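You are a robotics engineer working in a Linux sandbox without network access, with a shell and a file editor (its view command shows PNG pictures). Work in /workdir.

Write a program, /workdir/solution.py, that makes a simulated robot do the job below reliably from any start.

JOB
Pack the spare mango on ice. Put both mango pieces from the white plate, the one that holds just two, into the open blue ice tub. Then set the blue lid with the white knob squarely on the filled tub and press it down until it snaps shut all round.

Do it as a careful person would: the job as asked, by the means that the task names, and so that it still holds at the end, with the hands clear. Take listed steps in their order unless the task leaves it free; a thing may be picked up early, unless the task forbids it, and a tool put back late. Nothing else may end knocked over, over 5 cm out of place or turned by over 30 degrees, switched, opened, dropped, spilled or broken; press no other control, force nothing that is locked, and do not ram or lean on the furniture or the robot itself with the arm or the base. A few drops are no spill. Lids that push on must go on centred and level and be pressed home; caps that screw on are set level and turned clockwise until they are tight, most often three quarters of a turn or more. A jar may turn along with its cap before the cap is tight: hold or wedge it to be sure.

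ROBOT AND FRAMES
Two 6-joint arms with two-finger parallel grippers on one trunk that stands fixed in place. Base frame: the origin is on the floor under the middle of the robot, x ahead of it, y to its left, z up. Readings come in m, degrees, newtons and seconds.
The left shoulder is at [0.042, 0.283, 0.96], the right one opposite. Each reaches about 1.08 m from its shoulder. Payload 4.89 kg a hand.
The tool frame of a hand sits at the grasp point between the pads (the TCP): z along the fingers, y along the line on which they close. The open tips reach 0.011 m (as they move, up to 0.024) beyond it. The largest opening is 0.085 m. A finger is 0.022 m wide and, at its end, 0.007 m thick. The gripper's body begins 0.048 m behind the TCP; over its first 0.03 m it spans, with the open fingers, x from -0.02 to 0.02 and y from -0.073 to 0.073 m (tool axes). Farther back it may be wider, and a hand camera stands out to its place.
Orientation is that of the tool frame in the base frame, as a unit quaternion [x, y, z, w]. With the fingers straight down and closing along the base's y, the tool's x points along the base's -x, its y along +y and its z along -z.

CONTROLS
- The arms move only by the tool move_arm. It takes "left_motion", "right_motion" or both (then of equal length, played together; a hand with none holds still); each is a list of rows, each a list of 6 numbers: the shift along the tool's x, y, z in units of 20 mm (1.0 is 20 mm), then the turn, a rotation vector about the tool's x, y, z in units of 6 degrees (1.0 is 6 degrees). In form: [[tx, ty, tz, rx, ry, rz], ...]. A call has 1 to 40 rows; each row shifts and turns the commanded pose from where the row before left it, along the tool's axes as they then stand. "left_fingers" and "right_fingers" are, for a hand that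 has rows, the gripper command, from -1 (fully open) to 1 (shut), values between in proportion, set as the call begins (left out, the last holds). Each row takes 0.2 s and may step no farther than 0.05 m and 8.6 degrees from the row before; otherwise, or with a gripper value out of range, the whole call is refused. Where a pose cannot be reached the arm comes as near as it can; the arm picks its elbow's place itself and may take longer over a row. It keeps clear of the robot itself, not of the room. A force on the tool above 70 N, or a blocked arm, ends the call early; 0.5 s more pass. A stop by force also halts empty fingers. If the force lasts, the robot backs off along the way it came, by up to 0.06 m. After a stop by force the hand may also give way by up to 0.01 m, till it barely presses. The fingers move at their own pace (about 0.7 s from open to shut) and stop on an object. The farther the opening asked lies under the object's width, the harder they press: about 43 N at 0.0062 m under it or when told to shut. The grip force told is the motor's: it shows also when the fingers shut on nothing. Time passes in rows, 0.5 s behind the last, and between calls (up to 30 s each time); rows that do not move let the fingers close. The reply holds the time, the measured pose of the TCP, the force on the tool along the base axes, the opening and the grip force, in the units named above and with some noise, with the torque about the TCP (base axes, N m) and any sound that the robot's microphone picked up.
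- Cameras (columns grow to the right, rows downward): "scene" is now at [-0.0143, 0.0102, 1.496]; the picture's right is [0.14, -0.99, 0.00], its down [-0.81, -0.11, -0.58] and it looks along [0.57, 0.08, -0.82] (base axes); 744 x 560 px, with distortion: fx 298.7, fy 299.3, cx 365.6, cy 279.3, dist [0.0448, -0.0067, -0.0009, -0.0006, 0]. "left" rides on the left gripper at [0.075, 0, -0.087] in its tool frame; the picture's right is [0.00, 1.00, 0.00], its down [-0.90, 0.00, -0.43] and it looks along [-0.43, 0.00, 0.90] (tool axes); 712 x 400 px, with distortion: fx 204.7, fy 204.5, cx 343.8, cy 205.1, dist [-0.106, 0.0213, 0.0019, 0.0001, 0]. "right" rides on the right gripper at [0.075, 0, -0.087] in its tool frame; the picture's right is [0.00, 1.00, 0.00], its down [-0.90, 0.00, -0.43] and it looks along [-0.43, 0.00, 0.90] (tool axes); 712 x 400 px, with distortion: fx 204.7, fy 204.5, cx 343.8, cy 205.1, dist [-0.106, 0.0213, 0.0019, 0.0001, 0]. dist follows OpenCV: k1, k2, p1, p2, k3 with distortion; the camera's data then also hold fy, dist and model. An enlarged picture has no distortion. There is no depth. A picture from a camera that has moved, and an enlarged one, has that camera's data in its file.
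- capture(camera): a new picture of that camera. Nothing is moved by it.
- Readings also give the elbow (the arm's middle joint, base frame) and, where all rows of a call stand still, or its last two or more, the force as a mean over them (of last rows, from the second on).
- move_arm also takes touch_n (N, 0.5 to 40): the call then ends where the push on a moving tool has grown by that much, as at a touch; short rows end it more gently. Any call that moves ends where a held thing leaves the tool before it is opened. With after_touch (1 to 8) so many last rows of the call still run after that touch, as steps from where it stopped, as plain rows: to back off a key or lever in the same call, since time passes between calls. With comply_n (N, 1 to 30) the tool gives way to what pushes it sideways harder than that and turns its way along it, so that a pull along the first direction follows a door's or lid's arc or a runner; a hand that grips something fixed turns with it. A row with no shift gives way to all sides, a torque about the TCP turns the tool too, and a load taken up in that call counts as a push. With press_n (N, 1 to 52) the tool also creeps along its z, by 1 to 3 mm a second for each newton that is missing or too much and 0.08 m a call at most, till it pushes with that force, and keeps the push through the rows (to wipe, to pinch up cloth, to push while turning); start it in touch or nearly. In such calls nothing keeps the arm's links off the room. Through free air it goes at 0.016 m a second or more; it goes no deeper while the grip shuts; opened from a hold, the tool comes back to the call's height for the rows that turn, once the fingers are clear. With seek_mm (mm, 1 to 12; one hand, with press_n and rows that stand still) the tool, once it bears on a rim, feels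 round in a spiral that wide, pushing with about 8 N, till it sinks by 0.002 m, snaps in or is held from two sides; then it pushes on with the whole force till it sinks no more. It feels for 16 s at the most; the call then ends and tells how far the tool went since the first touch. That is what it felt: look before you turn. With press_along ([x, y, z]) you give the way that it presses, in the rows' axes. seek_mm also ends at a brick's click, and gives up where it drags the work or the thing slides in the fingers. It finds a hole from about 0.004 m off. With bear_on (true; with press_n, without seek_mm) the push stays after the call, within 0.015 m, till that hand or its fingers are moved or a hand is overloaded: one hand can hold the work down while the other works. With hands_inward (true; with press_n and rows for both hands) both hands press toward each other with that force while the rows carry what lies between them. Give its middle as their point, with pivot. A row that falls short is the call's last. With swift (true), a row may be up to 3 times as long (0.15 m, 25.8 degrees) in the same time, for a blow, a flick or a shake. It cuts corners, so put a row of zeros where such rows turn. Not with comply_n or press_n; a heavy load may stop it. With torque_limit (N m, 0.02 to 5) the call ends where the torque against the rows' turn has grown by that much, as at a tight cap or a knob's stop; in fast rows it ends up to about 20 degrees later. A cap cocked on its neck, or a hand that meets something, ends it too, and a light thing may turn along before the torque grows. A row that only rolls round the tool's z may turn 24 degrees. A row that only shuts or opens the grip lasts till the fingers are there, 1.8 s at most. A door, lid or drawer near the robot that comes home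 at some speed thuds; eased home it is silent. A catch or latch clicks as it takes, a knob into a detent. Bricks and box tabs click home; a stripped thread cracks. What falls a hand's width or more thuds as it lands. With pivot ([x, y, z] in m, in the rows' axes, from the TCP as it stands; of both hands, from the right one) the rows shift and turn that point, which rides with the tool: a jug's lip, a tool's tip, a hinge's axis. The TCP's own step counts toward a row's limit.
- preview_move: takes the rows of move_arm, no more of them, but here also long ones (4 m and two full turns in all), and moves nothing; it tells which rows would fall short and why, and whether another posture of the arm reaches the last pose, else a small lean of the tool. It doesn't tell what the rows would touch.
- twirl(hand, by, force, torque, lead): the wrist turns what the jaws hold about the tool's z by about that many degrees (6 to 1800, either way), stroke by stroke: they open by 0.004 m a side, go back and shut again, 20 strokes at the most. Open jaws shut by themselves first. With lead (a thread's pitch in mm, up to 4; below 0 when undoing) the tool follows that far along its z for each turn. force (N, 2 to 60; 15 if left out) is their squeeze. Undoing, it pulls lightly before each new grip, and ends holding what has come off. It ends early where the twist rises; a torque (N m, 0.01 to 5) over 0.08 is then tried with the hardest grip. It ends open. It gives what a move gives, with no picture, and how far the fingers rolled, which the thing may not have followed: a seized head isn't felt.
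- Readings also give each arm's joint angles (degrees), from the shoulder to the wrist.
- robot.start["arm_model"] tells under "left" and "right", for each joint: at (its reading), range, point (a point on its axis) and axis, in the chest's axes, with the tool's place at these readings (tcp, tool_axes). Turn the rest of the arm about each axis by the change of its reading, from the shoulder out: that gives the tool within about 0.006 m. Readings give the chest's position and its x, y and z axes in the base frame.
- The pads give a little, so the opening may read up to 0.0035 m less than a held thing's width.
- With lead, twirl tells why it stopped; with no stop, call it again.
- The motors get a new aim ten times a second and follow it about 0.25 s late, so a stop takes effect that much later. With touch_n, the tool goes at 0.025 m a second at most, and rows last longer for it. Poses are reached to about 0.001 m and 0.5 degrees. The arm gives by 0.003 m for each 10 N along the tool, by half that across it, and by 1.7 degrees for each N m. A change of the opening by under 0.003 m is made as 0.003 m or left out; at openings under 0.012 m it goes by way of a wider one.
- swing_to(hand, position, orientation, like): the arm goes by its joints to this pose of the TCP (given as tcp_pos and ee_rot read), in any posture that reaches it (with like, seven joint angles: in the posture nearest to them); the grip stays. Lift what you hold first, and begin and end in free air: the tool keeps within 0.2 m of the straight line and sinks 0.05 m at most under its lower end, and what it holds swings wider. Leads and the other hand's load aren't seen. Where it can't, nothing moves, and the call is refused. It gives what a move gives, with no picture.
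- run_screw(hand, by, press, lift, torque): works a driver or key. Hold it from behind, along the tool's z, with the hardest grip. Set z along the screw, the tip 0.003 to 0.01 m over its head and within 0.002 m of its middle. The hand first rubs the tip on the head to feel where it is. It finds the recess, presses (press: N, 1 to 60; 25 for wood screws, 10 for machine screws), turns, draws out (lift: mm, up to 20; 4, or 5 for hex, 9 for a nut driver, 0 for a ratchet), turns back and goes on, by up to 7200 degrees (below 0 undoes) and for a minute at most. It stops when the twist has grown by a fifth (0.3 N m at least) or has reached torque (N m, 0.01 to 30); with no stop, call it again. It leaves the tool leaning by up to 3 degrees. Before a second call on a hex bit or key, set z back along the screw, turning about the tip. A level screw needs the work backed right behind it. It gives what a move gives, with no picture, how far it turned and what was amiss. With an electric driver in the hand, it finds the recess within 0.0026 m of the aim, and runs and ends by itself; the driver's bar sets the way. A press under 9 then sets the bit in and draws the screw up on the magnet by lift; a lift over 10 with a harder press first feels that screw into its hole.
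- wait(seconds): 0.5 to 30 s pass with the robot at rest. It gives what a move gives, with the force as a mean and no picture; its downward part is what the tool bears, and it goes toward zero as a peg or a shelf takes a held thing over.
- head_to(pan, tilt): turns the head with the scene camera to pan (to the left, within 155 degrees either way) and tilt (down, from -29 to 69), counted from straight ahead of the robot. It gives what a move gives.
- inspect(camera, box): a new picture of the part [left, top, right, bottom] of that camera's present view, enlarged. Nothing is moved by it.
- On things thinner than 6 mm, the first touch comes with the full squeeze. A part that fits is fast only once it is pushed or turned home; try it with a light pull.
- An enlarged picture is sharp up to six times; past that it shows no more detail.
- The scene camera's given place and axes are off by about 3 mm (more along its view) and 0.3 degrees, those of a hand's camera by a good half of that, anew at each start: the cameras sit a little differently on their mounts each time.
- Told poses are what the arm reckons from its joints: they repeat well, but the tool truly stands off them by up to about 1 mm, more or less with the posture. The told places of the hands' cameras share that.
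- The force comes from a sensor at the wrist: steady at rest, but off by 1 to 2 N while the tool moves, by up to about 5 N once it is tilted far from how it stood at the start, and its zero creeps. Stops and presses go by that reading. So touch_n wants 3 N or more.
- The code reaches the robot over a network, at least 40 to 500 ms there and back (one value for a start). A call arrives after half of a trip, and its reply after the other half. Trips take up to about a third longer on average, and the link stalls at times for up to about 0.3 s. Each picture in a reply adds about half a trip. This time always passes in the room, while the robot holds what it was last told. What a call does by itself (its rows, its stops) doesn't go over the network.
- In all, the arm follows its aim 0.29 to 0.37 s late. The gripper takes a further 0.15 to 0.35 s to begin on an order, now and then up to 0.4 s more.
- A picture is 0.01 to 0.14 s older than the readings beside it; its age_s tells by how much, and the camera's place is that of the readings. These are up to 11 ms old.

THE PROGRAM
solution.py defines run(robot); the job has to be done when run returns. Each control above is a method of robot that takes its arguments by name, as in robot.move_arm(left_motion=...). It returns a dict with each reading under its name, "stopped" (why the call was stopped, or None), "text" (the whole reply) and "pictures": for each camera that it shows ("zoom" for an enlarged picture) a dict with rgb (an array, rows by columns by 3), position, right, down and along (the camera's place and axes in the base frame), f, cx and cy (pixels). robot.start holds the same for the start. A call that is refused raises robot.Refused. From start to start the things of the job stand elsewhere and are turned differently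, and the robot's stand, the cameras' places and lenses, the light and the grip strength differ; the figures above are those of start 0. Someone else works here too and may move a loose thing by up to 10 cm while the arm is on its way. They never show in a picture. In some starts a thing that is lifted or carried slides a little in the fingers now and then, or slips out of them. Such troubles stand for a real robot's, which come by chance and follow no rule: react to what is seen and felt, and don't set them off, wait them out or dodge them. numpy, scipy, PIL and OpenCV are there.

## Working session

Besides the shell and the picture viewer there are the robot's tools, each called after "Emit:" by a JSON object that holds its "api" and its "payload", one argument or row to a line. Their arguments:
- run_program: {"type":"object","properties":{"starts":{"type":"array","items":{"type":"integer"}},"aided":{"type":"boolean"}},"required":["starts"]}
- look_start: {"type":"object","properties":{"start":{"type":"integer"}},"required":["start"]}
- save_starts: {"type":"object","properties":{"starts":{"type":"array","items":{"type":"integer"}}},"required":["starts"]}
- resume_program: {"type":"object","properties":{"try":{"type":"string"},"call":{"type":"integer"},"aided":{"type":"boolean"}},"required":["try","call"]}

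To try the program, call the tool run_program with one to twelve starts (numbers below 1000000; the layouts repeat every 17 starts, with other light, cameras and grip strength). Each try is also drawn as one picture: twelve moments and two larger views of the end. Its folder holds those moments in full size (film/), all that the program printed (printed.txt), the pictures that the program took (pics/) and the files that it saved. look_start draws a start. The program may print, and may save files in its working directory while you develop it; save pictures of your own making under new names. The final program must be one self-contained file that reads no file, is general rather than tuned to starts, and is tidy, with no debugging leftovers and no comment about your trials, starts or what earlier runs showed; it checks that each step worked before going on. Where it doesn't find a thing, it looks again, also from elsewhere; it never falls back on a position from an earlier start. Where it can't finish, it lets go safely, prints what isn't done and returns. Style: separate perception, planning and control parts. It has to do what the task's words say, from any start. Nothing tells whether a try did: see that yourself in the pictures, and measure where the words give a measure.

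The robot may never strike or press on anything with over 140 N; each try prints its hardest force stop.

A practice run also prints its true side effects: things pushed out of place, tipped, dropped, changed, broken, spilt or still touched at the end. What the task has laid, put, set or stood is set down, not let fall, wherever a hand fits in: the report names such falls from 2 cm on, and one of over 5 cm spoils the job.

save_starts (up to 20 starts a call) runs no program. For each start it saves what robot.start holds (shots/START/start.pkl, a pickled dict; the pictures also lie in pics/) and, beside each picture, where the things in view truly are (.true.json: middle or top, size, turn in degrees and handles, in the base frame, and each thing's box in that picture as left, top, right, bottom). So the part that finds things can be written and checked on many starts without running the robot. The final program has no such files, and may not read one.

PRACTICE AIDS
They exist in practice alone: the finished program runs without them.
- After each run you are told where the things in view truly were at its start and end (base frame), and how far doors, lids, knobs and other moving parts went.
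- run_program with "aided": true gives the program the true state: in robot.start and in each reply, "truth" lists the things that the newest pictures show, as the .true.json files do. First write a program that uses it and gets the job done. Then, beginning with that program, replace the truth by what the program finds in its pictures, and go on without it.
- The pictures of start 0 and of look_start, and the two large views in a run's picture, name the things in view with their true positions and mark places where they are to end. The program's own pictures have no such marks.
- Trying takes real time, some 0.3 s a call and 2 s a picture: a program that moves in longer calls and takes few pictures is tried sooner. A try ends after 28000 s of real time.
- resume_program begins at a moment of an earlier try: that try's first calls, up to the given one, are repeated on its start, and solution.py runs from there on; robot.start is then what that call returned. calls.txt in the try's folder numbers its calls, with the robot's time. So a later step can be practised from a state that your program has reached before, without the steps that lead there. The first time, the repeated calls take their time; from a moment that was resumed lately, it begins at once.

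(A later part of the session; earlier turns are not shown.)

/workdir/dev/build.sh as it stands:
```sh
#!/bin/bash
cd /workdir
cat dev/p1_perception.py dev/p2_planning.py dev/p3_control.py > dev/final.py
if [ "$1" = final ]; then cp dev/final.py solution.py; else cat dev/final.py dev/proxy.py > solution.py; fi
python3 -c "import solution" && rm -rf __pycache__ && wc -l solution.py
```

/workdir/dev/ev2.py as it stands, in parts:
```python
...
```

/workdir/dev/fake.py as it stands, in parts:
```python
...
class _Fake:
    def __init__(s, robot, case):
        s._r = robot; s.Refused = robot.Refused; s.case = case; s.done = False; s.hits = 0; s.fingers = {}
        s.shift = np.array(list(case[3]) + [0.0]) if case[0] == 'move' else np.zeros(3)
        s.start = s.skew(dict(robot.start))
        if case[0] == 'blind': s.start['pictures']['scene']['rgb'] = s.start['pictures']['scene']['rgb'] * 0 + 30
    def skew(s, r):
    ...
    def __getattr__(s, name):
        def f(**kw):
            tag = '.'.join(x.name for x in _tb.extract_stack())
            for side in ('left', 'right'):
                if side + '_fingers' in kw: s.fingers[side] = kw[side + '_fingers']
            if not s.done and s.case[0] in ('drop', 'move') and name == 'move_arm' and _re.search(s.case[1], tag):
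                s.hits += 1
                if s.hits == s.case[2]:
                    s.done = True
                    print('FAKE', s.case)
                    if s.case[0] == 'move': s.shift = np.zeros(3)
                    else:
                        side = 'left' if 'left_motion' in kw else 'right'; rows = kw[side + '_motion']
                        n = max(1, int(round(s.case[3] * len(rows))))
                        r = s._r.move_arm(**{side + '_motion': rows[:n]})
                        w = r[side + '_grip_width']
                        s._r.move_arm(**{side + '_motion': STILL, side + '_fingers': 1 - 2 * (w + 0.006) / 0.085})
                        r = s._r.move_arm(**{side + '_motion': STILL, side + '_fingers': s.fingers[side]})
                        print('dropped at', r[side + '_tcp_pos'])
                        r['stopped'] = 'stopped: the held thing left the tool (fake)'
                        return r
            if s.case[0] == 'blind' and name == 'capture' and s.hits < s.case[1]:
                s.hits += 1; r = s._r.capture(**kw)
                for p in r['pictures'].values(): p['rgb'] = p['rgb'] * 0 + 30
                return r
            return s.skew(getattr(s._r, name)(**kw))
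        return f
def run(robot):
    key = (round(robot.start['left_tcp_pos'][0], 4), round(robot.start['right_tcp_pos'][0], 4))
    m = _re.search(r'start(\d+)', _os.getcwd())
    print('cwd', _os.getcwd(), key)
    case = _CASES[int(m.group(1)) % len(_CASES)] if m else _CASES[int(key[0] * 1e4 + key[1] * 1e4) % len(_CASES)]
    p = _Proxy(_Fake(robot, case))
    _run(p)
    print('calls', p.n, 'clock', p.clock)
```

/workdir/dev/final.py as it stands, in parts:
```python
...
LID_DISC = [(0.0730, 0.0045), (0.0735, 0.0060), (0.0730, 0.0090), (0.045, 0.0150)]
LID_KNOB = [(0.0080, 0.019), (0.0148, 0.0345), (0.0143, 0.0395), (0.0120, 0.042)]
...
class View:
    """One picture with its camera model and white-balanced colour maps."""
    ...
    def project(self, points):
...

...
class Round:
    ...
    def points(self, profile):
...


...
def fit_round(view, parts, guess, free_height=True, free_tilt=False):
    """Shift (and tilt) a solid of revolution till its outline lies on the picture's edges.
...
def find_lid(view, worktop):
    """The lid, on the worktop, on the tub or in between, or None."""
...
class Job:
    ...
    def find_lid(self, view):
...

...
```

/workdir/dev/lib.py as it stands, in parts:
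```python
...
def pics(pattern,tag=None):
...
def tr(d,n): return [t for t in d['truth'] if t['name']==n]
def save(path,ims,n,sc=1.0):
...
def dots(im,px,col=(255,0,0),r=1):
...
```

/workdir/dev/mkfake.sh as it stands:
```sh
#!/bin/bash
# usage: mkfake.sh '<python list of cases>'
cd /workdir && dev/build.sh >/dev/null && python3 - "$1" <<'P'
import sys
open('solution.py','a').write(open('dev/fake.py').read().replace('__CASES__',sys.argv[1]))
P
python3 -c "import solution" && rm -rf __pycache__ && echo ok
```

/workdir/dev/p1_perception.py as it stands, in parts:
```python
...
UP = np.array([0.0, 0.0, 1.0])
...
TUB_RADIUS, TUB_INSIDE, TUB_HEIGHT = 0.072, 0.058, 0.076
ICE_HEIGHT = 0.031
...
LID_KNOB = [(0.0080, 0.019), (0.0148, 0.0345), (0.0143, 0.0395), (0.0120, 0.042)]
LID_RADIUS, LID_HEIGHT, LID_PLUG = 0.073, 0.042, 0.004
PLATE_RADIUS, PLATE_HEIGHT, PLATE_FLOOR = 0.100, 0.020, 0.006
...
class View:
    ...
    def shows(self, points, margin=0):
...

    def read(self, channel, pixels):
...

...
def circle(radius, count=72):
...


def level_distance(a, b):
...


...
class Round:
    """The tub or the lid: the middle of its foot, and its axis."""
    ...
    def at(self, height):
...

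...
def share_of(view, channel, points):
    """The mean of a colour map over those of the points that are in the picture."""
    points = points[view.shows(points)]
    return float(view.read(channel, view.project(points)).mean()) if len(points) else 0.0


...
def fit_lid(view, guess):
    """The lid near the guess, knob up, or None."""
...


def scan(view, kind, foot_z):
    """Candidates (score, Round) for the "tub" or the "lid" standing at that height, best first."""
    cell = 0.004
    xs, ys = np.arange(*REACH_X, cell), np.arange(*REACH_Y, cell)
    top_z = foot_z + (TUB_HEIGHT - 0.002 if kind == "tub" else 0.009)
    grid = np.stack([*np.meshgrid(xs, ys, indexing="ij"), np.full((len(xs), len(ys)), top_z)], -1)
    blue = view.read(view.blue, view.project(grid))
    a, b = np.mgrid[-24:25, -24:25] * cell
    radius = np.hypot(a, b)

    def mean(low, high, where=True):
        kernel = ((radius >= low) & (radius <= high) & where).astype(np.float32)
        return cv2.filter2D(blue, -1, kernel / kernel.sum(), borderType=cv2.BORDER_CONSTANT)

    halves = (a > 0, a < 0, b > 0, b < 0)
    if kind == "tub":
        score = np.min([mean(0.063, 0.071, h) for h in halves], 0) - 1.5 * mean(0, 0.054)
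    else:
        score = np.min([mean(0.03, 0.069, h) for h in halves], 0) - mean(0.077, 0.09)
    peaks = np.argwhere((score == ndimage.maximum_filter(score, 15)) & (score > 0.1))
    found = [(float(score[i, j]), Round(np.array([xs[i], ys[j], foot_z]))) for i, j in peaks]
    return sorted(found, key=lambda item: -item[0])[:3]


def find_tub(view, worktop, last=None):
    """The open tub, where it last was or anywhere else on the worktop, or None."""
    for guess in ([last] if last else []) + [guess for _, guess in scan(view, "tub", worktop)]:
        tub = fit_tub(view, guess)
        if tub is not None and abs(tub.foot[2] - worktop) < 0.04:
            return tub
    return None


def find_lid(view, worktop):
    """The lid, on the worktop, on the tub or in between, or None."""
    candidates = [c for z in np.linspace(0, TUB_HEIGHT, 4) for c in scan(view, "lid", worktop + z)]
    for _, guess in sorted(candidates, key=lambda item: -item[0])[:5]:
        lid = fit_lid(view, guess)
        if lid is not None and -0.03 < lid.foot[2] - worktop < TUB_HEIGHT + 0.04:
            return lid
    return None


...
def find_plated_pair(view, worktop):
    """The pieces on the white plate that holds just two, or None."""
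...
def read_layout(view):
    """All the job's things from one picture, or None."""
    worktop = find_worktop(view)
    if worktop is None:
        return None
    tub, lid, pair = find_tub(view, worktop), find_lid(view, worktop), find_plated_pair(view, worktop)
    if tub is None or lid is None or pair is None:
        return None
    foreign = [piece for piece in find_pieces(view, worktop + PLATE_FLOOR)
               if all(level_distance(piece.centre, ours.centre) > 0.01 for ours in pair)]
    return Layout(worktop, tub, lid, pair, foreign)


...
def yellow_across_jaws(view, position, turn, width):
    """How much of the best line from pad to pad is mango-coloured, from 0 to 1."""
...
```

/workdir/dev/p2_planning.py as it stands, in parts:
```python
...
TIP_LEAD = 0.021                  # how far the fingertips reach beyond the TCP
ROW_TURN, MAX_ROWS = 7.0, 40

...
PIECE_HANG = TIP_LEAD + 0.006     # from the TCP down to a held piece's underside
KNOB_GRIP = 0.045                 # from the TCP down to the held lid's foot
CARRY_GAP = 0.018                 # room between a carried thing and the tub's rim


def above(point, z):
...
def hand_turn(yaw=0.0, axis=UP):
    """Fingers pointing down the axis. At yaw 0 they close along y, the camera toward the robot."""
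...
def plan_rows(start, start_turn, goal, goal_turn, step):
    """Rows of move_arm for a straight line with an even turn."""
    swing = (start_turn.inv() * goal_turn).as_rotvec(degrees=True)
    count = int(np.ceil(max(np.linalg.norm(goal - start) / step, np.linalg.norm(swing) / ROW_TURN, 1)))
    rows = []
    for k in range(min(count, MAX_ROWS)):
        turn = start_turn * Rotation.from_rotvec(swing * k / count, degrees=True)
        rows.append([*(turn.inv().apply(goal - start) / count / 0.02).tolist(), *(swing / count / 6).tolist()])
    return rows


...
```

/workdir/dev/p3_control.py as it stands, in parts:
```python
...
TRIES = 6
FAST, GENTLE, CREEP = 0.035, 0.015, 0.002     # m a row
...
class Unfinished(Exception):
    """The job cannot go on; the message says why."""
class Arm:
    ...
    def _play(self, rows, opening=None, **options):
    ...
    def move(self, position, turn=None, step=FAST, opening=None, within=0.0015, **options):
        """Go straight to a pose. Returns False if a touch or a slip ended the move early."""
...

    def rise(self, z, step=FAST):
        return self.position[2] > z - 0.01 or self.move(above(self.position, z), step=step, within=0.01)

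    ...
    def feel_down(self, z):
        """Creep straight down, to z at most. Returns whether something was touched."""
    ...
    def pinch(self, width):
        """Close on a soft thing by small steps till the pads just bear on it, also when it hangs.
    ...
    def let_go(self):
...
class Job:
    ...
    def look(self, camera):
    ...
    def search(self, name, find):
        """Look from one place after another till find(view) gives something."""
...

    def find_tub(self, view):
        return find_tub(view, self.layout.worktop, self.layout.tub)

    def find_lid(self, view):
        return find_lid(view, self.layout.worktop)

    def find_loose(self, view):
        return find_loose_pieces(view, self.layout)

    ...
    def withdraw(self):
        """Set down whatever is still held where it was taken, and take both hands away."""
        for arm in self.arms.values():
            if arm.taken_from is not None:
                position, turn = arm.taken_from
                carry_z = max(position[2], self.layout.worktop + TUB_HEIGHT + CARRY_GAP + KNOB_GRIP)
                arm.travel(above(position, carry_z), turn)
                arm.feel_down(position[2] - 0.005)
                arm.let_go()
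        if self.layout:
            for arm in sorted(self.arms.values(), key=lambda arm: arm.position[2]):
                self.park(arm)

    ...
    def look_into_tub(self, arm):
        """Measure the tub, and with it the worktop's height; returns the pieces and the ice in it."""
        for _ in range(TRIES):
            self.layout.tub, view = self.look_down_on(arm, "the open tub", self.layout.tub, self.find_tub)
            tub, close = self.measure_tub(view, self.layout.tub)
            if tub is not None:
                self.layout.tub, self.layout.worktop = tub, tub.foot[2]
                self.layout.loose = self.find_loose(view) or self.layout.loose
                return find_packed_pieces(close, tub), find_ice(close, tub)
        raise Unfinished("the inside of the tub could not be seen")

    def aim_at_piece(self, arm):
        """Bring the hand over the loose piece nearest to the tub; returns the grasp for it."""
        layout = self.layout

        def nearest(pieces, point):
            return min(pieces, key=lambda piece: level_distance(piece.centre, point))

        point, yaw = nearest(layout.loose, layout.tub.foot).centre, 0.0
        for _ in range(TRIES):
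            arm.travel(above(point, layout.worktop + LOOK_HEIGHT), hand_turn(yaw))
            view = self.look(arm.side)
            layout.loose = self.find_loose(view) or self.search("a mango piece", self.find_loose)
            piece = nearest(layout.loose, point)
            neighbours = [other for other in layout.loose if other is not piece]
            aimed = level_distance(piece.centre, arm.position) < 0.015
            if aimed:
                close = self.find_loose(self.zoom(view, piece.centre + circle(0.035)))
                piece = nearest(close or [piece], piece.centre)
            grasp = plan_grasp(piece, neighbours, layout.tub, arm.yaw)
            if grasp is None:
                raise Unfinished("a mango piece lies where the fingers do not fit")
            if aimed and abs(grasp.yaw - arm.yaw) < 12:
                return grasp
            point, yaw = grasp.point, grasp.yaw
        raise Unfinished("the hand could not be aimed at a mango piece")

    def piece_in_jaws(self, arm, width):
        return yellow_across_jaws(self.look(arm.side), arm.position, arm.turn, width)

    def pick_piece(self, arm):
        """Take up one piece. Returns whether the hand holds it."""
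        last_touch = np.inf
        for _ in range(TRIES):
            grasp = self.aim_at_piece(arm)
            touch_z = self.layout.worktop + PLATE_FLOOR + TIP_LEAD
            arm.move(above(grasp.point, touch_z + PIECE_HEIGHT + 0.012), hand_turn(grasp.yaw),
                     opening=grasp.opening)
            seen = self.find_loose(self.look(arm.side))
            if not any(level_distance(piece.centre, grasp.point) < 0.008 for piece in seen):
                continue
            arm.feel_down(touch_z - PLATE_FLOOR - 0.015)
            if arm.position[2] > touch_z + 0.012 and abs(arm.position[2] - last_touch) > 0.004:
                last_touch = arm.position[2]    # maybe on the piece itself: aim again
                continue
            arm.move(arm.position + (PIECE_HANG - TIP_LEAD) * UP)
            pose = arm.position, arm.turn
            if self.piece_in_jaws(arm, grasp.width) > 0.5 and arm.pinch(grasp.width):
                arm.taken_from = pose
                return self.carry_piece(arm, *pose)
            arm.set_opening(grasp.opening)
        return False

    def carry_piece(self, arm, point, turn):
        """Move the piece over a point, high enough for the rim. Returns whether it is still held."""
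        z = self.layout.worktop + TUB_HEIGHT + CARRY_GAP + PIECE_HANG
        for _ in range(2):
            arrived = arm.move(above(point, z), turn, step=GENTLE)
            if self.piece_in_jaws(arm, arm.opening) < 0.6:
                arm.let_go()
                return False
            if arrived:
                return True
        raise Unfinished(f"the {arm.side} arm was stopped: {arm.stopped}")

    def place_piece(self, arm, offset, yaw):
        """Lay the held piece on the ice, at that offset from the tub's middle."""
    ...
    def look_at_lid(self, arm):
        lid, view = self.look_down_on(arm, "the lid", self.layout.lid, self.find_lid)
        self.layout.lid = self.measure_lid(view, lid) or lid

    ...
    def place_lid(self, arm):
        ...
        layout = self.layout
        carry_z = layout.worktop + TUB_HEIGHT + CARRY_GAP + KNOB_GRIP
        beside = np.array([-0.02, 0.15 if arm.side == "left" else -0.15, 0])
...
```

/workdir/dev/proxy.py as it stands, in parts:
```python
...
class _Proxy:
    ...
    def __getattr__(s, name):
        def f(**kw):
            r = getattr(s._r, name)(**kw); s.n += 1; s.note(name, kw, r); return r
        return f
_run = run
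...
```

View /workdir/runs/019_start33/film.png

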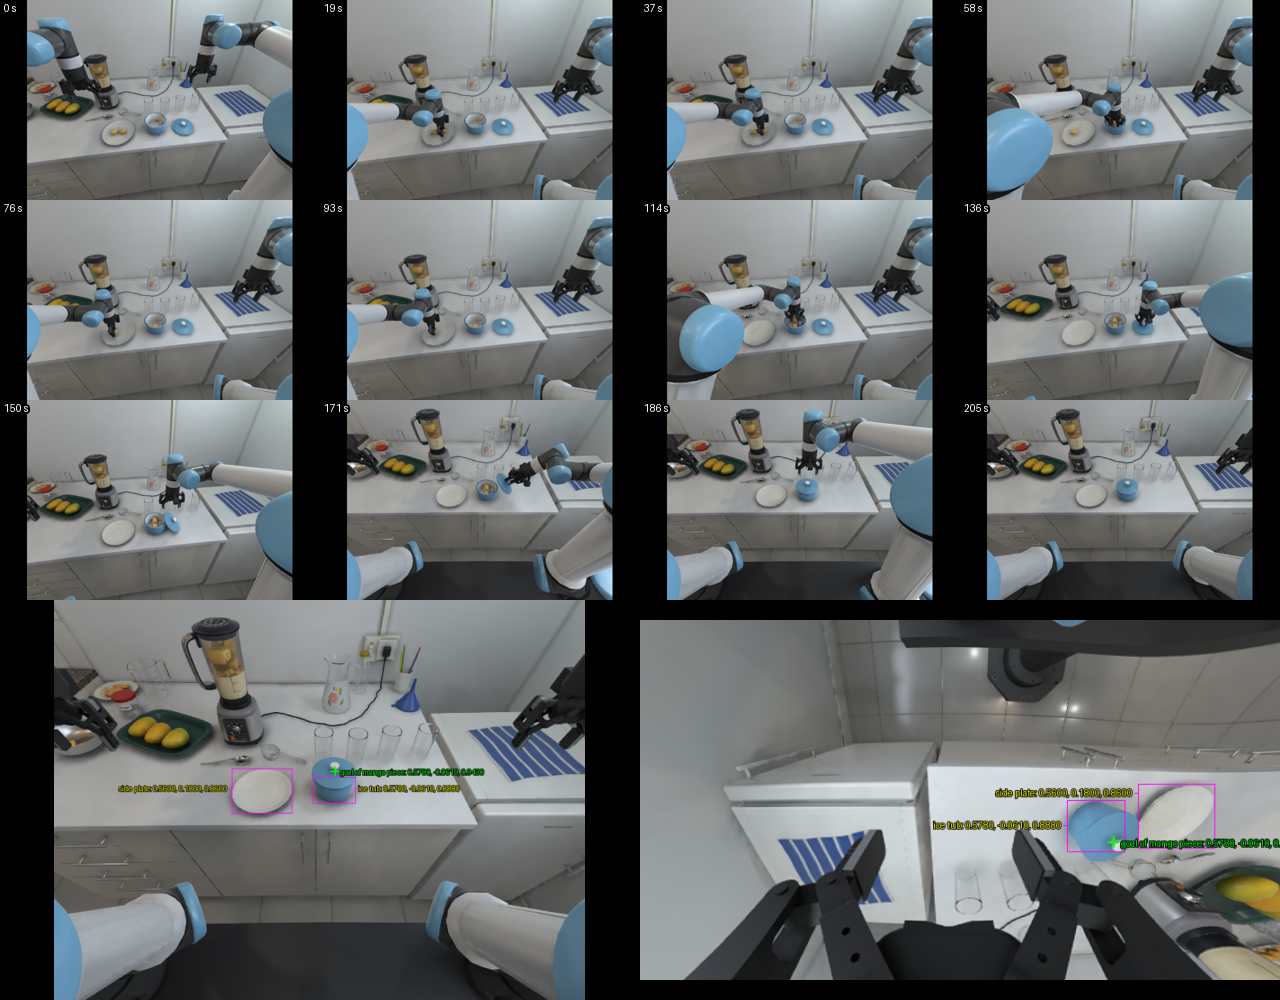

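```bash
cd /workdir && sed -n '102,135p' runs/019_start33/log.txt | cut -c1-210; cat > dev/dbg12.py <<'E'
from lib import *
from final import *
np.set_printoptions(precision=3, suppress=True)
ims=[]
for d in pics('runs/019_start33/pic_1[012]*.pkl'):
    if not 102<d['call']<124: continue
    v=View(d,d['camera']); l=find_lid(v,0.85)
    print(d['call'],d['kind'],d['tag'],l and (l.foot,l.axis,round(l.tilt)),[(t['centre'],t['tilt']) for t in tr(d,'ice tub lid')])
    im=d['rgb'].copy()
    if l: dots(im,v.project(l.points(LID_DISC[:1]+LID_KNOB[1:2])))
    ims.append(im)
save('/tmp/a.png',ims[:9],3,0.7)
E
python3 dev/dbg12.py
```

```text
#101 place_lid.carry_lid.let_go.set_opening r t146.7 p[0.565, -0.1592, 0.9874] F[0.2, 0.0, 0.3] w7.9 g0.0 ask8.00
#102 look_at_lid.look_down_on.travel.rise.move r t147.8 p[0.5646, -0.1594, 1.0381] F[-0.1, 0.2, -0.2] w7.9 g0.0
#103 look_at_lid.look_down_on.travel.move r t149.7 p[0.5653, -0.1585, 1.0392] F[-0.3, 0.1, 0.1] w85.1 g0.0 ask85.00
#104 look_at_lid.look_down_on capture right
#105 look_at_lid.look_down_on.search.other_views capture scene
#106 look_at_lid.look_down_on.search.other_views.park.travel.move l t151.7 p[0.4004, 0.4501, 1.1792] F[-0.3, 0.0, -0.6] w84.8 g0.0 ask85.00
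#107 look_at_lid.look_down_on.search.other_views.park.travel.rise.move r t153.2 p[0.565, -0.1588, 1.1789] F[0.2, 0.4, -0.4] w85.1 g0.0
#108 look_at_lid.look_down_on.search.other_views.park.travel.move r t155.9 p[0.3995, -0.4496, 1.1782] F[0.1, 0.4, 0.2] w85.1 g0.1 ask85.00
#109 look_at_lid.look_down_on.search.other_views head_to
#110 look_at_lid.look_down_on.search.other_views capture scene
#111 look_at_lid.look_down_on.travel.move r t161.2 p[0.5867, -0.1676, 1.0369] F[-0.1, 0.0, 0.4] w85.1 g0.0 ask85.00 [plate [0.56, 0.18, 0.86] y-90 t0]
#112 look_at_lid.look_down_on capture right
#113 look_at_lid.look_down_on.search.other_views capture scene
#114 look_at_lid.measure_lid inspect right
#115 pick_lid.reach_knob.move r t164.3 p[0.5614, -0.2162, 0.9539] F[0.4, -1.4, 2.2] w60.5 g0.1 ask60.00
#116 pick_lid.reach_knob capture right
#117 pick_lid.move r t167.1 p[0.5659, -0.1948, 0.9278] F[0.2, -1.4, 2.1] w60.5 g0.0
#118 pick_lid.set_opening r t169.4 p[0.5658, -0.1943, 0.9281] F[0.4, -2.9, 2.6] w29.2 g29.9 ask0.00
#119 place_lid.carry_lid.move r t170.9 p[0.5656, -0.1939, 0.9871] F[0.1, -1.2, 0.8] w29.2 g29.8 [lid [0.57, -0.177, 0.97] y-92 t44]
#120 place_lid.carry_lid.move r t173.0 p[0.5556, -0.213, 0.9884] F[0.7, 0.6, -0.3] w29.2 g29.7 [lid [0.558, -0.213, 0.964] y-95 t0]
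#121 place_lid capture right
#122 place_lid.tub_from_head capture scene
#123 place_lid.tub_from_head inspect scene
#124 place_lid.measure_tub inspect right
#125 place_lid.carry_lid.move r t176.7 p[0.5762, -0.06, 0.9868] F[-0.2, -0.3, -0.6] w29.2 g29.3 [lid [0.578, -0.06, 0.962] y-95 t0]
#126 place_lid capture right
#127 place_lid.held_lid.measure_lid inspect right
#128 place_lid.tub_from_head capture scene
#129 place_lid.tub_from_head inspect scene
#130 place_lid.carry_lid.move r t178.4 p[0.5763, -0.0602, 0.9833] F[-0.1, -0.1, -0.2] w29.2 g29.7 [lid [0.578, -0.06, 0.959] y-95 t0]
#131 place_lid.feel_down.move r t180.8 p[0.5764, -0.0598, 0.9703] F[0.2, -0.2, 1.2] w28.4 g29.8 STOP stopped in row 9 (right hand): the force on the tool changed by as muc [lid [0.578, -0.06, 0.946] y-95 t2]
#132 place_lid.let_go.set_opening r t182.2 p[0.5761, -0.0608, 0.9703] F[0.0, 0.0, 0.5] w37.3 g0.0 ask36.40 [lid [0.578, -0.061, 0.945] y-95 t0]
#133 look_at_lid.look_down_on.travel.rise.move r t183.3 p[0.576, -0.0603, 1.0386] F[0.0, 0.1, -0.2] w37.3 g0.1
#134 look_at_lid.look_down_on.travel.move r t185.0 p[0.5773, -0.0602, 1.0383] F[0.4, 0.2, -0.3] w85.1 g0.0 ask85.00
104 right look_at_lid.look_down_on None [([0.571, -0.178, 0.911], 44)]
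105 scene look_at_lid.look_down_on.search.other_views None [([0.571, -0.178, 0.911], 44)]
110 scene look_at_lid.look_down_on.search.other_views (array([ 0.586, -0.166,  0.893]), array([-0.142, -0.674,  0.725]), 44) [([0.571, -0.178, 0.911], 44)]
112 right look_at_lid.look_down_on None [([0.571, -0.178, 0.911], 44)]
113 scene look_at_lid.look_down_on.search.other_views (array([ 0.585, -0.165,  0.894]), array([-0.143, -0.675,  0.724]), 44) [([0.571, -0.178, 0.911], 44)]
114 zoom look_at_lid.measure_lid None [([0.571, -0.178, 0.911], 44)]
116 right pick_lid.reach_knob None [([0.571, -0.178, 0.911], 44)]
121 right place_lid (array([ 0.556, -0.213,  0.944]), array([-0.002, -0.006,  1.   ]), 0) [([0.557, -0.213, 0.964], 0)]
122 scene place_lid.tub_from_head (array([ 0.574, -0.216,  0.938]), array([-0.013, -0.01 ,  1.   ]), 1) [([0.557, -0.213, 0.964], 0)]
123 zoom place_lid.tub_from_head None [([0.557, -0.213, 0.964], 0)]
```

```bash
cd /workdir && python3 - <<'E'
def edit(f,pairs):
    p=open(f).read()
    for a,b in pairs:
        assert p.count(a)==1,(p.count(a),a)
        p=p.replace(a,b)
    open(f,'w').write(p)

edit('dev/p1_perception.py',[
('''def find_lid(view, worktop):
    """The lid, on the worktop, on the tub or in between, or None."""
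    candidates = [c for z in np.linspace(0, TUB_HEIGHT, 4) for c in scan(view, "lid", worktop + z)]
    for _, guess in sorted(candidates, key=lambda item: -item[0])[:5]:
''','''def scan_leaning(view, tub):
    """Candidates (score, Round) for a lid that leans against the tub."""
    found = []
    for outward in circle(1.0, 36):
        for tilt in np.radians([33, 40, 48, 57, 68]):
            downhill = outward * np.cos(tilt) - UP * np.sin(tilt)
            rim = tub.at(TUB_HEIGHT) + TUB_RADIUS * outward
            lid = Round(rim + downhill * (TUB_HEIGHT / np.sin(tilt) - LID_RADIUS),
                        outward * np.sin(tilt) + UP * np.cos(tilt))
            disc, beyond, knob = (share_of(view, view.blue, lid.points([ring]))
                                  for ring in ((0.066, 0.01), (0.082, 0.005), (0.008, 0.036)))
            found.append((disc - beyond - knob, lid))
    return found


def find_lid(view, worktop, tub):
    """The lid, on the worktop, on the tub or leaning against it, or None."""
    level = [c for z in np.linspace(0, TUB_HEIGHT, 4) for c in scan(view, "lid", worktop + z)]
    for guess in best_of(level, 5) + best_of(scan_leaning(view, tub), 3):
'''),
('''def scan(view, kind, foot_z):
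    """Candidates (score, Round) for the "tub" or the "lid" standing at that height, best first."""
''','''def best_of(candidates, count):
    """The best few things from (score, thing) pairs."""
    return [thing for _, thing in sorted(candidates, key=lambda pair: -pair[0])[:count]]


def scan(view, kind, foot_z):
    """Candidates (score, Round) for the "tub" or the "lid" standing at that height."""
'''),
('''    found = [(float(score[i, j]), Round(np.array([xs[i], ys[j], foot_z]))) for i, j in peaks]
    return sorted(found, key=lambda item: -item[0])[:3]
''','''    return [(float(score[i, j]), Round(np.array([xs[i], ys[j], foot_z]))) for i, j in peaks]
'''),
('''[guess for _, guess in scan(view, "tub", worktop)]:''','''best_of(scan(view, "tub", worktop), 3):'''),
('''    if worktop is None:
        return None
    tub, lid, pair = find_tub(view, worktop), find_lid(view, worktop), find_plated_pair(view, worktop)
    if tub is None or lid is None or pair is None:
        return None
''','''    tub = worktop and find_tub(view, worktop)
    lid = tub and find_lid(view, worktop, tub)
    pair = lid and find_plated_pair(view, worktop)
    if not pair:
        return None
'''),
('''LID_RADIUS, LID_HEIGHT''','''LID_RADIUS, LID_HEIGHT'''),
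])

edit('dev/p2_planning.py',[
('ROW_TURN, MAX_ROWS = 7.0, 40','ROW_TURN, MAX_ROWS = 7.0, 36'),
('''CARRY_GAP = 0.018                 # room between a carried thing and the tub's rim
''','''PIECE_CARRY = TUB_HEIGHT + PIECE_HANG + 0.018     # clear of the rim, even if the piece sags
LID_CARRY = TUB_HEIGHT + KNOB_GRIP + 0.026
'''),
('''    count = int(np.ceil(max(np.linalg.norm(goal - start) / step, np.linalg.norm(swing) / ROW_TURN, 1)))
    rows = []
    for k in range(min(count, MAX_ROWS)):
''','''    count = max(np.linalg.norm(goal - start) / step, np.linalg.norm(swing) / ROW_TURN)
    count = int(np.clip(np.ceil(count), 1, MAX_ROWS))
    rows = []
    for k in range(count):
'''),
])

edit('dev/p3_control.py',[
('''    def rise(self, z, step=FAST):''','''    def hop(self, position, turn, z):
        """Go across at height z and, without a halt, a short way down to a pose."""
        corner = above(position, z)
        self._play(plan_rows(self.position, self.turn, corner, turn, GENTLE)
                   + plan_rows(corner, turn, position, turn, GENTLE))

    def rise(self, z, step=FAST):'''),
('''    def find_tub(self, view):
        return find_tub(view, self.layout.worktop, self.layout.tub)

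    def find_lid(self, view):
        return find_lid(view, self.layout.worktop)

    def find_loose(self, view):
''','''    def tub_in(self, view):
        return find_tub(view, self.layout.worktop, self.layout.tub)

    def lid_in(self, view):
        return find_lid(view, self.layout.worktop, self.layout.tub)

    def loose_in(self, view):
'''),
('''max(position[2], self.layout.worktop + TUB_HEIGHT + CARRY_GAP + KNOB_GRIP)''','''max(position[2], self.layout.worktop + LID_CARRY)'''),
('''    def piece_in_jaws(self, arm, width):
        return yellow_across_jaws(self.look(arm.side), arm.position, arm.turn, width)
''','''    def piece_in_jaws(self, arm, view, width):
        return yellow_across_jaws(view, arm.position, arm.turn, width) > 0.55

    def holds_piece(self, arm, view):
        """Whether the piece is still in the jaws; if it is not, they open."""
        if not self.piece_in_jaws(arm, view, arm.opening):
            arm.let_go()
        return arm.taken_from is not None
'''),
('''            if self.piece_in_jaws(arm, grasp.width) > 0.5 and arm.pinch(grasp.width):
                arm.taken_from = pose
                return self.carry_piece(arm, *pose)
''','''            if self.piece_in_jaws(arm, self.look(arm.side), grasp.width) and arm.pinch(grasp.width):
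                arm.taken_from = pose
                return True
'''),
('''    def carry_piece(self, arm, point, turn):
        """Move the piece over a point, high enough for the rim. Returns whether it is still held."""
        z = self.layout.worktop + TUB_HEIGHT + CARRY_GAP + PIECE_HANG
        for _ in range(2):
            arrived = arm.move(above(point, z), turn, step=GENTLE)
            if self.piece_in_jaws(arm, arm.opening) < 0.6:
                arm.let_go()
                return False
            if arrived:
                return True
        raise Unfinished(f"the {arm.side} arm was stopped: {arm.stopped}")

''',''),
('''        layout = self.layout
        for _ in range(TRIES):
            aim = layout.tub
            if not self.carry_piece(arm, aim.foot + offset, hand_turn(yaw)):
                return
            layout.tub = self.find_tub(self.look(arm.side)) or self.search("the open tub", self.find_tub)
            if level_distance(layout.tub.foot, aim.foot) > 0.004:
                continue
            floor_z = min(arm.taken_from[0][2] - PLATE_FLOOR, layout.worktop + PIECE_HANG + 0.006)
            ice_z = floor_z + ICE_HEIGHT
            arm.feel_down(ice_z - 0.002)
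            if arm.position[2] < ice_z + 0.025:
''','''        layout = self.layout
        carry_z = layout.worktop + PIECE_CARRY
        resting_z = min(arm.taken_from[0][2] - PLATE_FLOOR, layout.worktop + PIECE_HANG + 0.006)
        for _ in range(TRIES):
            lifted = arm.rise(carry_z, GENTLE)
            if not self.holds_piece(arm, self.look(arm.side)):
                return
            if not lifted:
                continue
            arm.hop(above(layout.tub.foot + offset, resting_z + TUB_HEIGHT), hand_turn(yaw), carry_z)
            view = self.look(arm.side)
            if not self.holds_piece(arm, view):
                return
            layout.tub = self.tub_in(view) or self.search("the open tub", self.tub_in)
            if level_distance(layout.tub.foot + offset, arm.position) > 0.005:
                continue
            arm.feel_down(resting_z + ICE_HEIGHT - 0.002)
            if arm.position[2] < resting_z + ICE_HEIGHT + 0.025:
'''),
('''carry_z = layout.worktop + TUB_HEIGHT + CARRY_GAP + KNOB_GRIP''','''carry_z = layout.worktop + LID_CARRY'''),
])
p=open('dev/p3_control.py').read()
p=p.replace('self.find_tub','self.tub_in').replace('self.find_lid','self.lid_in').replace('self.find_loose','self.loose_in')
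open('dev/p3_control.py','w').write(p)
E
dev/build.sh; sed -i 's/l=find_lid(v,0.85)/t0=time.time(); l=find_lid(v,0.85,Round(np.array([0.578,-0.063,0.85]))); print(round(time.time()-t0,2),end=" ")/' dev/dbg12.py; python3 dev/dbg12.py; python3 dev/ev2.py | tail -20
```

```text
1079 solution.py
0.36 104 right look_at_lid.look_down_on None [([0.571, -0.178, 0.911], 44)]
0.36 105 scene look_at_lid.look_down_on.search.other_views (array([ 0.584, -0.167,  0.895]), array([-0.138, -0.673,  0.726]), 43) [([0.571, -0.178, 0.911], 44)]
0.22 110 scene look_at_lid.look_down_on.search.other_views (array([ 0.586, -0.166,  0.893]), array([-0.142, -0.674,  0.725]), 44) [([0.571, -0.178, 0.911], 44)]
0.38 112 right look_at_lid.look_down_on None [([0.571, -0.178, 0.911], 44)]
0.28 113 scene look_at_lid.look_down_on.search.other_views (array([ 0.585, -0.165,  0.894]), array([-0.143, -0.675,  0.724]), 44) [([0.571, -0.178, 0.911], 44)]
0.3 114 zoom look_at_lid.measure_lid None [([0.571, -0.178, 0.911], 44)]
0.35 116 right pick_lid.reach_knob (array([ 0.571, -0.164,  0.896]), array([-0.122, -0.679,  0.724]), 44) [([0.571, -0.178, 0.911], 44)]
0.27 121 right place_lid (array([ 0.556, -0.213,  0.944]), array([-0.002, -0.006,  1.   ]), 0) [([0.557, -0.213, 0.964], 0)]
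0.23 122 scene place_lid.tub_from_head (array([ 0.574, -0.216,  0.938]), array([-0.013, -0.01 ,  1.   ]), 1) [([0.557, -0.213, 0.964], 0)]
0.45 123 zoom place_lid.tub_from_head None [([0.557, -0.213, 0.964], 0)]
0 z0.844 1.1s [3.3 2.2] [  5.    0.4 -11.5] 0.3 [7, 4] []
1 z0.847 1.1s [1.7 7.9] [ 5.2  6.4 -6.5] 0.2 [11, 9] []
2 z0.854 1.1s [-4.8  3.4] [-1.4  2.4 -3.9] 0.6 [7, 7] []
3 z0.853 1.1s [1.9 3. ] [2.8 2.5 0.8] 0.4 [4, 7] []
4 z0.854 1.1s [2.2 4.5] [2.1 3.5 0.5] 0.5 [8, 5] []
5 z0.851 1.0s [0.6 5.1] [ 1.1  4.9 -1.6] 0.5 [9, 7] []
6 z0.858 1.0s [2.2 0.7] [ 6.  -0.3  1.7] 0.7 [5, 2] []
7 z0.848 1.1s [-2.  -0.5] [-3.5 -1.4 -3.3] 0.4 [3, 2] []
8 z0.853 1.2s [ 3.7 -1.5] [ 6.1 -2.9  0.4] 0.1 [2, 3] []
9 z0.845 1.2s [2.5 5.2] [ 2.4  4.7 -7.6] 0.5 [7, 9] []
10 z0.850 1.3s [-5.6  1.5] [-4.6 -0.1 -5.2] 0.7 [7, 6] []
11 z0.858 1.2s [1.  0.3] [ 7.4 -3.7 -1.3] 0.3 [1, 4] []
12 z0.855 1.2s [ 4.9 -1.2] [ 8.1 -3.1 -1. ] 0.2 [4, 4] []
13 z0.850 1.3s [ 7.1 -1.5] [11.1 -3.4 -4.6] 0.1 [7, 6] []
14 z0.853 1.3s [2.6 1.6] [ 4.3  0.2 -1.8] 0.4 [5, 3] []
15 z0.845 1.1s [10.9 -2.2] [13.4 -4.3 -9. ] 0.4 [10, 11] []
16 z0.847 1.3s [-2.7  1.1] [-3.1  0.2 -4.2] 0.5 [5, 4] []
```

```bash
cd /workdir && cat > dev/dbg13.py <<'E'
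from lib import *
from final import *
np.set_printoptions(precision=3, suppress=True)
ims=[]
tub=Round(np.array([0.578,-0.063,0.85]))
for d in pics('runs/019_start33/pic_1[01]*.pkl'):
    if d['call'] not in (104,112,114,116): continue
    v=View(d,d['camera']); im=d['rgb'].copy()
    true=Round(np.array([0.571,-0.164,0.896]),np.array([-0.122,-0.679,0.724]))
    for g in best_of(scan_leaning(v,tub),3)+[true]:
        l=g
        for _ in range(2): l,s=fit_round(v,[(LID_DISC, True, 120), (LID_KNOB, False, 40)],l,free_tilt=True)
        print(d['call'],g.foot,round(g.tilt),'->',l.foot,round(l.tilt),np.round(s,2))
    dots(im,v.project(true.points(LID_DISC[:1]+LID_KNOB[1:2])))
    ims.append(im)
save('/tmp/a.png',ims,2,0.9)
E
python3 dev/dbg13.py
```

```text
104 [ 0.637 -0.133  0.904] 48 -> [ 0.637 -0.142  0.905] 47 [0.3  0.08]
104 [ 0.63  -0.126  0.911] 57 -> [ 0.625 -0.123  0.924] 61 [0.12 0.12]
104 [ 0.626 -0.121  0.918] 68 -> [ 0.621 -0.121  0.929] 63 [0.12 0.12]
104 [ 0.571 -0.164  0.896] 44 -> [ 0.571 -0.165  0.896] 43 [0.97 1.  ]
112 [ 0.63  -0.126  0.911] 57 -> [ 0.633 -0.13   0.912] 59 [0.12 0.1 ]
112 [ 0.647 -0.145  0.897] 40 -> [ 0.632 -0.144  0.909] 50 [0.3  0.08]
112 [ 0.637 -0.133  0.904] 48 -> [ 0.632 -0.144  0.909] 50 [0.3  0.08]
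112 [ 0.571 -0.164  0.896] 44 -> [ 0.571 -0.165  0.896] 43 [0.96 1.  ]
114 [ 0.478 -0.027  0.897] 40 -> [ 0.478 -0.027  0.897] 40 [0. 0.]
114 [ 0.499 -0.017  0.904] 48 -> [ 0.457 -0.059  0.9  ] 48 [0. 0.]
114 [ 0.473 -0.044  0.897] 40 -> [ 0.473 -0.044  0.897] 40 [0. 0.]
114 [ 0.571 -0.164  0.896] 44 -> [ 0.571 -0.164  0.896] 43 [0.96 0.98]
116 [ 0.559 -0.168  0.897] 40 -> [ 0.571 -0.164  0.896] 44 [0.78 1.  ]
116 [ 0.578 -0.17   0.897] 40 -> [ 0.571 -0.164  0.896] 44 [0.78 1.  ]
116 [ 0.66  -0.161  0.89 ] 33 -> [ 0.72  -0.101  0.843] 45 [0.38 0.08]
116 [ 0.571 -0.164  0.896] 44 -> [ 0.571 -0.164  0.896] 44 [0.78 1.  ]
```

View /tmp/a.png

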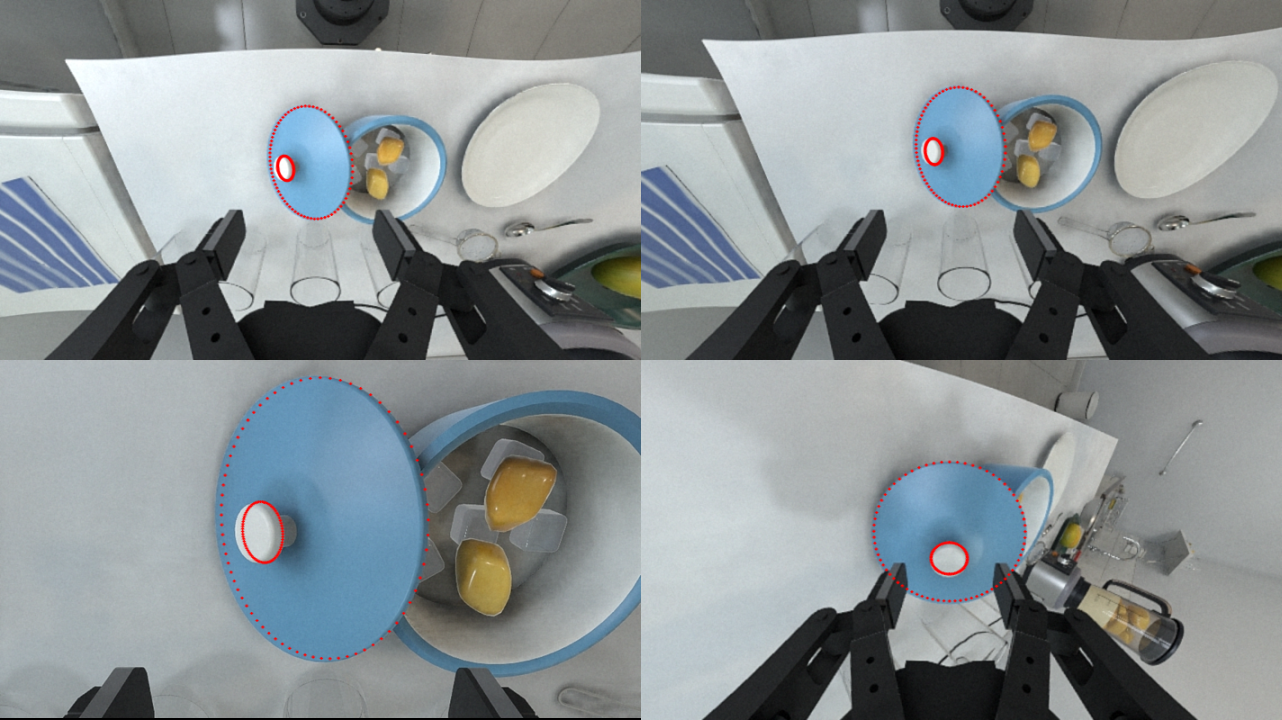

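```bash
cd /workdir && cat > dev/dbg13.py <<'E'
from lib import *
from final import *
np.set_printoptions(precision=3, suppress=True)
tub=Round(np.array([0.578,-0.063,0.85]))
for d in pics('runs/019_start33/pic_104*.pkl'):
    v=View(d,d['camera'])
    for s,g in scan_leaning(v,tub):
        if g.foot[1]<-0.12 and g.tilt<50 and 0.54<g.foot[0]<0.65: print(round(s,2),g.foot,round(g.tilt),[round(share_of(v, v.blue, g.points([ring])),2) for ring in ((0.066, 0.01), (0.082, 0.005), (0.008, 0.036))])
    p=v.project(np.array([[0.571,-0.164,0.905]])+circle(0.03,6)); print(v.read(v.tint,p), v.read(v.blue,p))
E
python3 dev/dbg13.py
```

```text
-0.84 [ 0.542 -0.163  0.897] 40 [0.45, 0.29, 1.0]
-0.87 [ 0.547 -0.149  0.904] 48 [0.5, 0.38, 1.0]
-0.39 [ 0.556 -0.189  0.89 ] 33 [0.41, 0.31, 0.5]
0.02 [ 0.559 -0.168  0.897] 40 [0.55, 0.2, 0.33]
-0.04 [ 0.562 -0.153  0.904] 48 [0.6, 0.35, 0.29]
-0.19 [ 0.578 -0.191  0.89 ] 33 [0.44, 0.33, 0.3]
0.07 [ 0.578 -0.17   0.897] 40 [0.68, 0.15, 0.46]
-0.3 [ 0.578 -0.155  0.904] 48 [0.66, 0.4, 0.56]
0.1 [ 0.6   -0.189  0.89 ] 33 [0.38, 0.28, 0.0]
-0.84 [ 0.597 -0.168  0.897] 40 [0.43, 0.26, 1.0]
-0.92 [ 0.594 -0.153  0.904] 48 [0.58, 0.5, 1.0]
-0.05 [ 0.622 -0.183  0.89 ] 33 [0.23, 0.28, 0.0]
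-0.42 [ 0.614 -0.163  0.897] 40 [0.41, 0.3, 0.52]
-1.0 [ 0.609 -0.149  0.904] 48 [0.49, 0.48, 1.0]
-0.0 [ 0.642 -0.174  0.89 ] 33 [0.2, 0.2, 0.0]
0.04 [ 0.631 -0.155  0.897] 40 [0.27, 0.23, 0.0]
-0.26 [ 0.624 -0.142  0.904] 48 [0.41, 0.4, 0.27]
0.12 [ 0.647 -0.145  0.897] 40 [0.33, 0.21, 0.0]
0.19 [ 0.637 -0.133  0.904] 48 [0.55, 0.36, 0.0]
-0.02 [ 0.648 -0.122  0.904] 48 [0.42, 0.44, 0.0]
[0.269 0.252 0.214 0.225 0.133 0.008] [1.    1.    0.962 1.    0.456 0.   ]
```

```bash
cd /workdir && python3 - <<'E'
def edit(f,pairs):
    p=open(f).read()
    for a,b in pairs:
        assert p.count(a)==1,(p.count(a),a)
        p=p.replace(a,b)
    open(f,'w').write(p)
edit('dev/p1_perception.py',[
('''            disc, beyond, knob = (share_of(view, view.blue, lid.points([ring]))
                                  for ring in ((0.066, 0.01), (0.082, 0.005), (0.008, 0.036)))
            found.append((disc - beyond - knob, lid))
''','''            disc = share_of(view, view.blue, lid.points([(0.04, 0.015), (0.062, 0.011)]))
            found.append((disc - share_of(view, view.blue, lid.points([(0.085, 0.005)])), lid))
'''),
('''    for guess in best_of(level, 5) + best_of(scan_leaning(view, tub), 3):
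        lid = fit_lid(view, guess)
        if lid is not None and -0.03 < lid.foot[2] - worktop < TUB_HEIGHT + 0.04:
            return lid
    return None
''','''    for candidates in (level, scan_leaning(view, tub)):
        for guess in best_of(candidates, 5):
            lid = fit_lid(view, guess)
            if lid is not None and -0.03 < lid.foot[2] - worktop < TUB_HEIGHT + 0.04:
                return lid
    return None
'''),
('''    found = []
    for outward in circle(1.0, 36):''','''    for outward in circle(1.0, 36):'''),
('''            found.append((disc - share_of(view, view.blue, lid.points([(0.085, 0.005)])), lid))
    return found
''','''            yield disc - share_of(view, view.blue, lid.points([(0.085, 0.005)])), lid
'''),
('''    points = points[view.shows(points)]
    return float(view.read(channel, view.project(points)).mean()) if len(points) else 0.0''','''    points = points[view.shows(points)]
    return float(view.read(channel, view.project(points)).mean()) if len(points) else 0.0'''),
])
E
dev/build.sh; python3 dev/dbg12.py
dev/mkfake.sh "[('move','pick_piece.move',1,(0.03,0.07)),('move','pick_piece.feel_down',1,(0.0,0.015)),('move','hop',1,(-0.05,0.05)),('move','hop',2,(0.02,-0.015)),('move','pick_lid.reach_knob',1,(0.04,-0.08)),('move','carry_lid',3,(0.03,0.04)),('move','carry_lid',2,(-0.06,-0.06)),('move','touch_knob',1,(0.0,0.06)),('blind',2),('blind',7),('drop','carry_lid',3,0.5),('drop','carry_lid',3,0.3)]"
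```

```text
1077 solution.py
0.36 104 right look_at_lid.look_down_on (array([ 0.571, -0.165,  0.896]), array([-0.125, -0.675,  0.727]), 43) [([0.571, -0.178, 0.911], 44)]
0.45 105 scene look_at_lid.look_down_on.search.other_views (array([ 0.584, -0.167,  0.895]), array([-0.138, -0.673,  0.726]), 43) [([0.571, -0.178, 0.911], 44)]
0.14 110 scene look_at_lid.look_down_on.search.other_views (array([ 0.586, -0.166,  0.893]), array([-0.142, -0.674,  0.725]), 44) [([0.571, -0.178, 0.911], 44)]
0.38 112 right look_at_lid.look_down_on (array([ 0.571, -0.165,  0.896]), array([-0.125, -0.675,  0.727]), 43) [([0.571, -0.178, 0.911], 44)]
0.24 113 scene look_at_lid.look_down_on.search.other_views (array([ 0.585, -0.165,  0.894]), array([-0.143, -0.675,  0.724]), 44) [([0.571, -0.178, 0.911], 44)]
0.39 114 zoom look_at_lid.measure_lid (array([ 0.571, -0.164,  0.896]), array([-0.127, -0.675,  0.727]), 43) [([0.571, -0.178, 0.911], 44)]
0.41 116 right pick_lid.reach_knob (array([ 0.571, -0.164,  0.896]), array([-0.122, -0.679,  0.724]), 44) [([0.571, -0.178, 0.911], 44)]
0.24 121 right place_lid (array([ 0.556, -0.213,  0.944]), array([-0.002, -0.006,  1.   ]), 0) [([0.557, -0.213, 0.964], 0)]
0.15 122 scene place_lid.tub_from_head (array([ 0.574, -0.216,  0.938]), array([-0.013, -0.01 ,  1.   ]), 1) [([0.557, -0.213, 0.964], 0)]
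0.7 123 zoom place_lid.tub_from_head None [([0.557, -0.213, 0.964], 0)]
ok
```

```bash
cd /workdir && python3 - <<'E'
p=open('dev/fake.py').read()
p=p.replace("s.start = s.skew(dict(robot.start))","s.start = dict(robot.start)")
p=p.replace("            return s.skew(getattr(s._r, name)(**kw))","""            r = getattr(s._r, name)(**kw)
            return s.skew(r) if s.case[0] == 'move' and s.hits == s.case[2] - 1 and _re.search(s.case[4], tag) else r""")
p=p.replace("    print('cwd', _os.getcwd(), key)\n","")
open('dev/fake.py','w').write(p)
E
dev/mkfake.sh "[('move','pick_piece.move',1,(0.03,0.07),'aim_at'),('move','pick_piece.feel_down',1,(0.0,0.018),'pick_piece'),('move','hop',1,(-0.05,0.05),'look_into_tub'),('move','hop',2,(0.02,-0.015),'look_into_tub'),('move','pick_lid.reach_knob',1,(0.04,-0.08),'look_at_lid'),('move','carry_lid',3,(0.03,0.04),'place_lid'),('move','hop|pick_lid.reach_knob',3,(-0.06,-0.06),'look_into_tub'),('move','place_lid.feel_down|touch_knob',2,(0.0,0.06),'look_at_lid|lid_is_on'),('blind',2),('blind',7),('drop','carry_lid',3,0.5),('drop','carry_lid',3,0.3)]"
```

```text
ok
```

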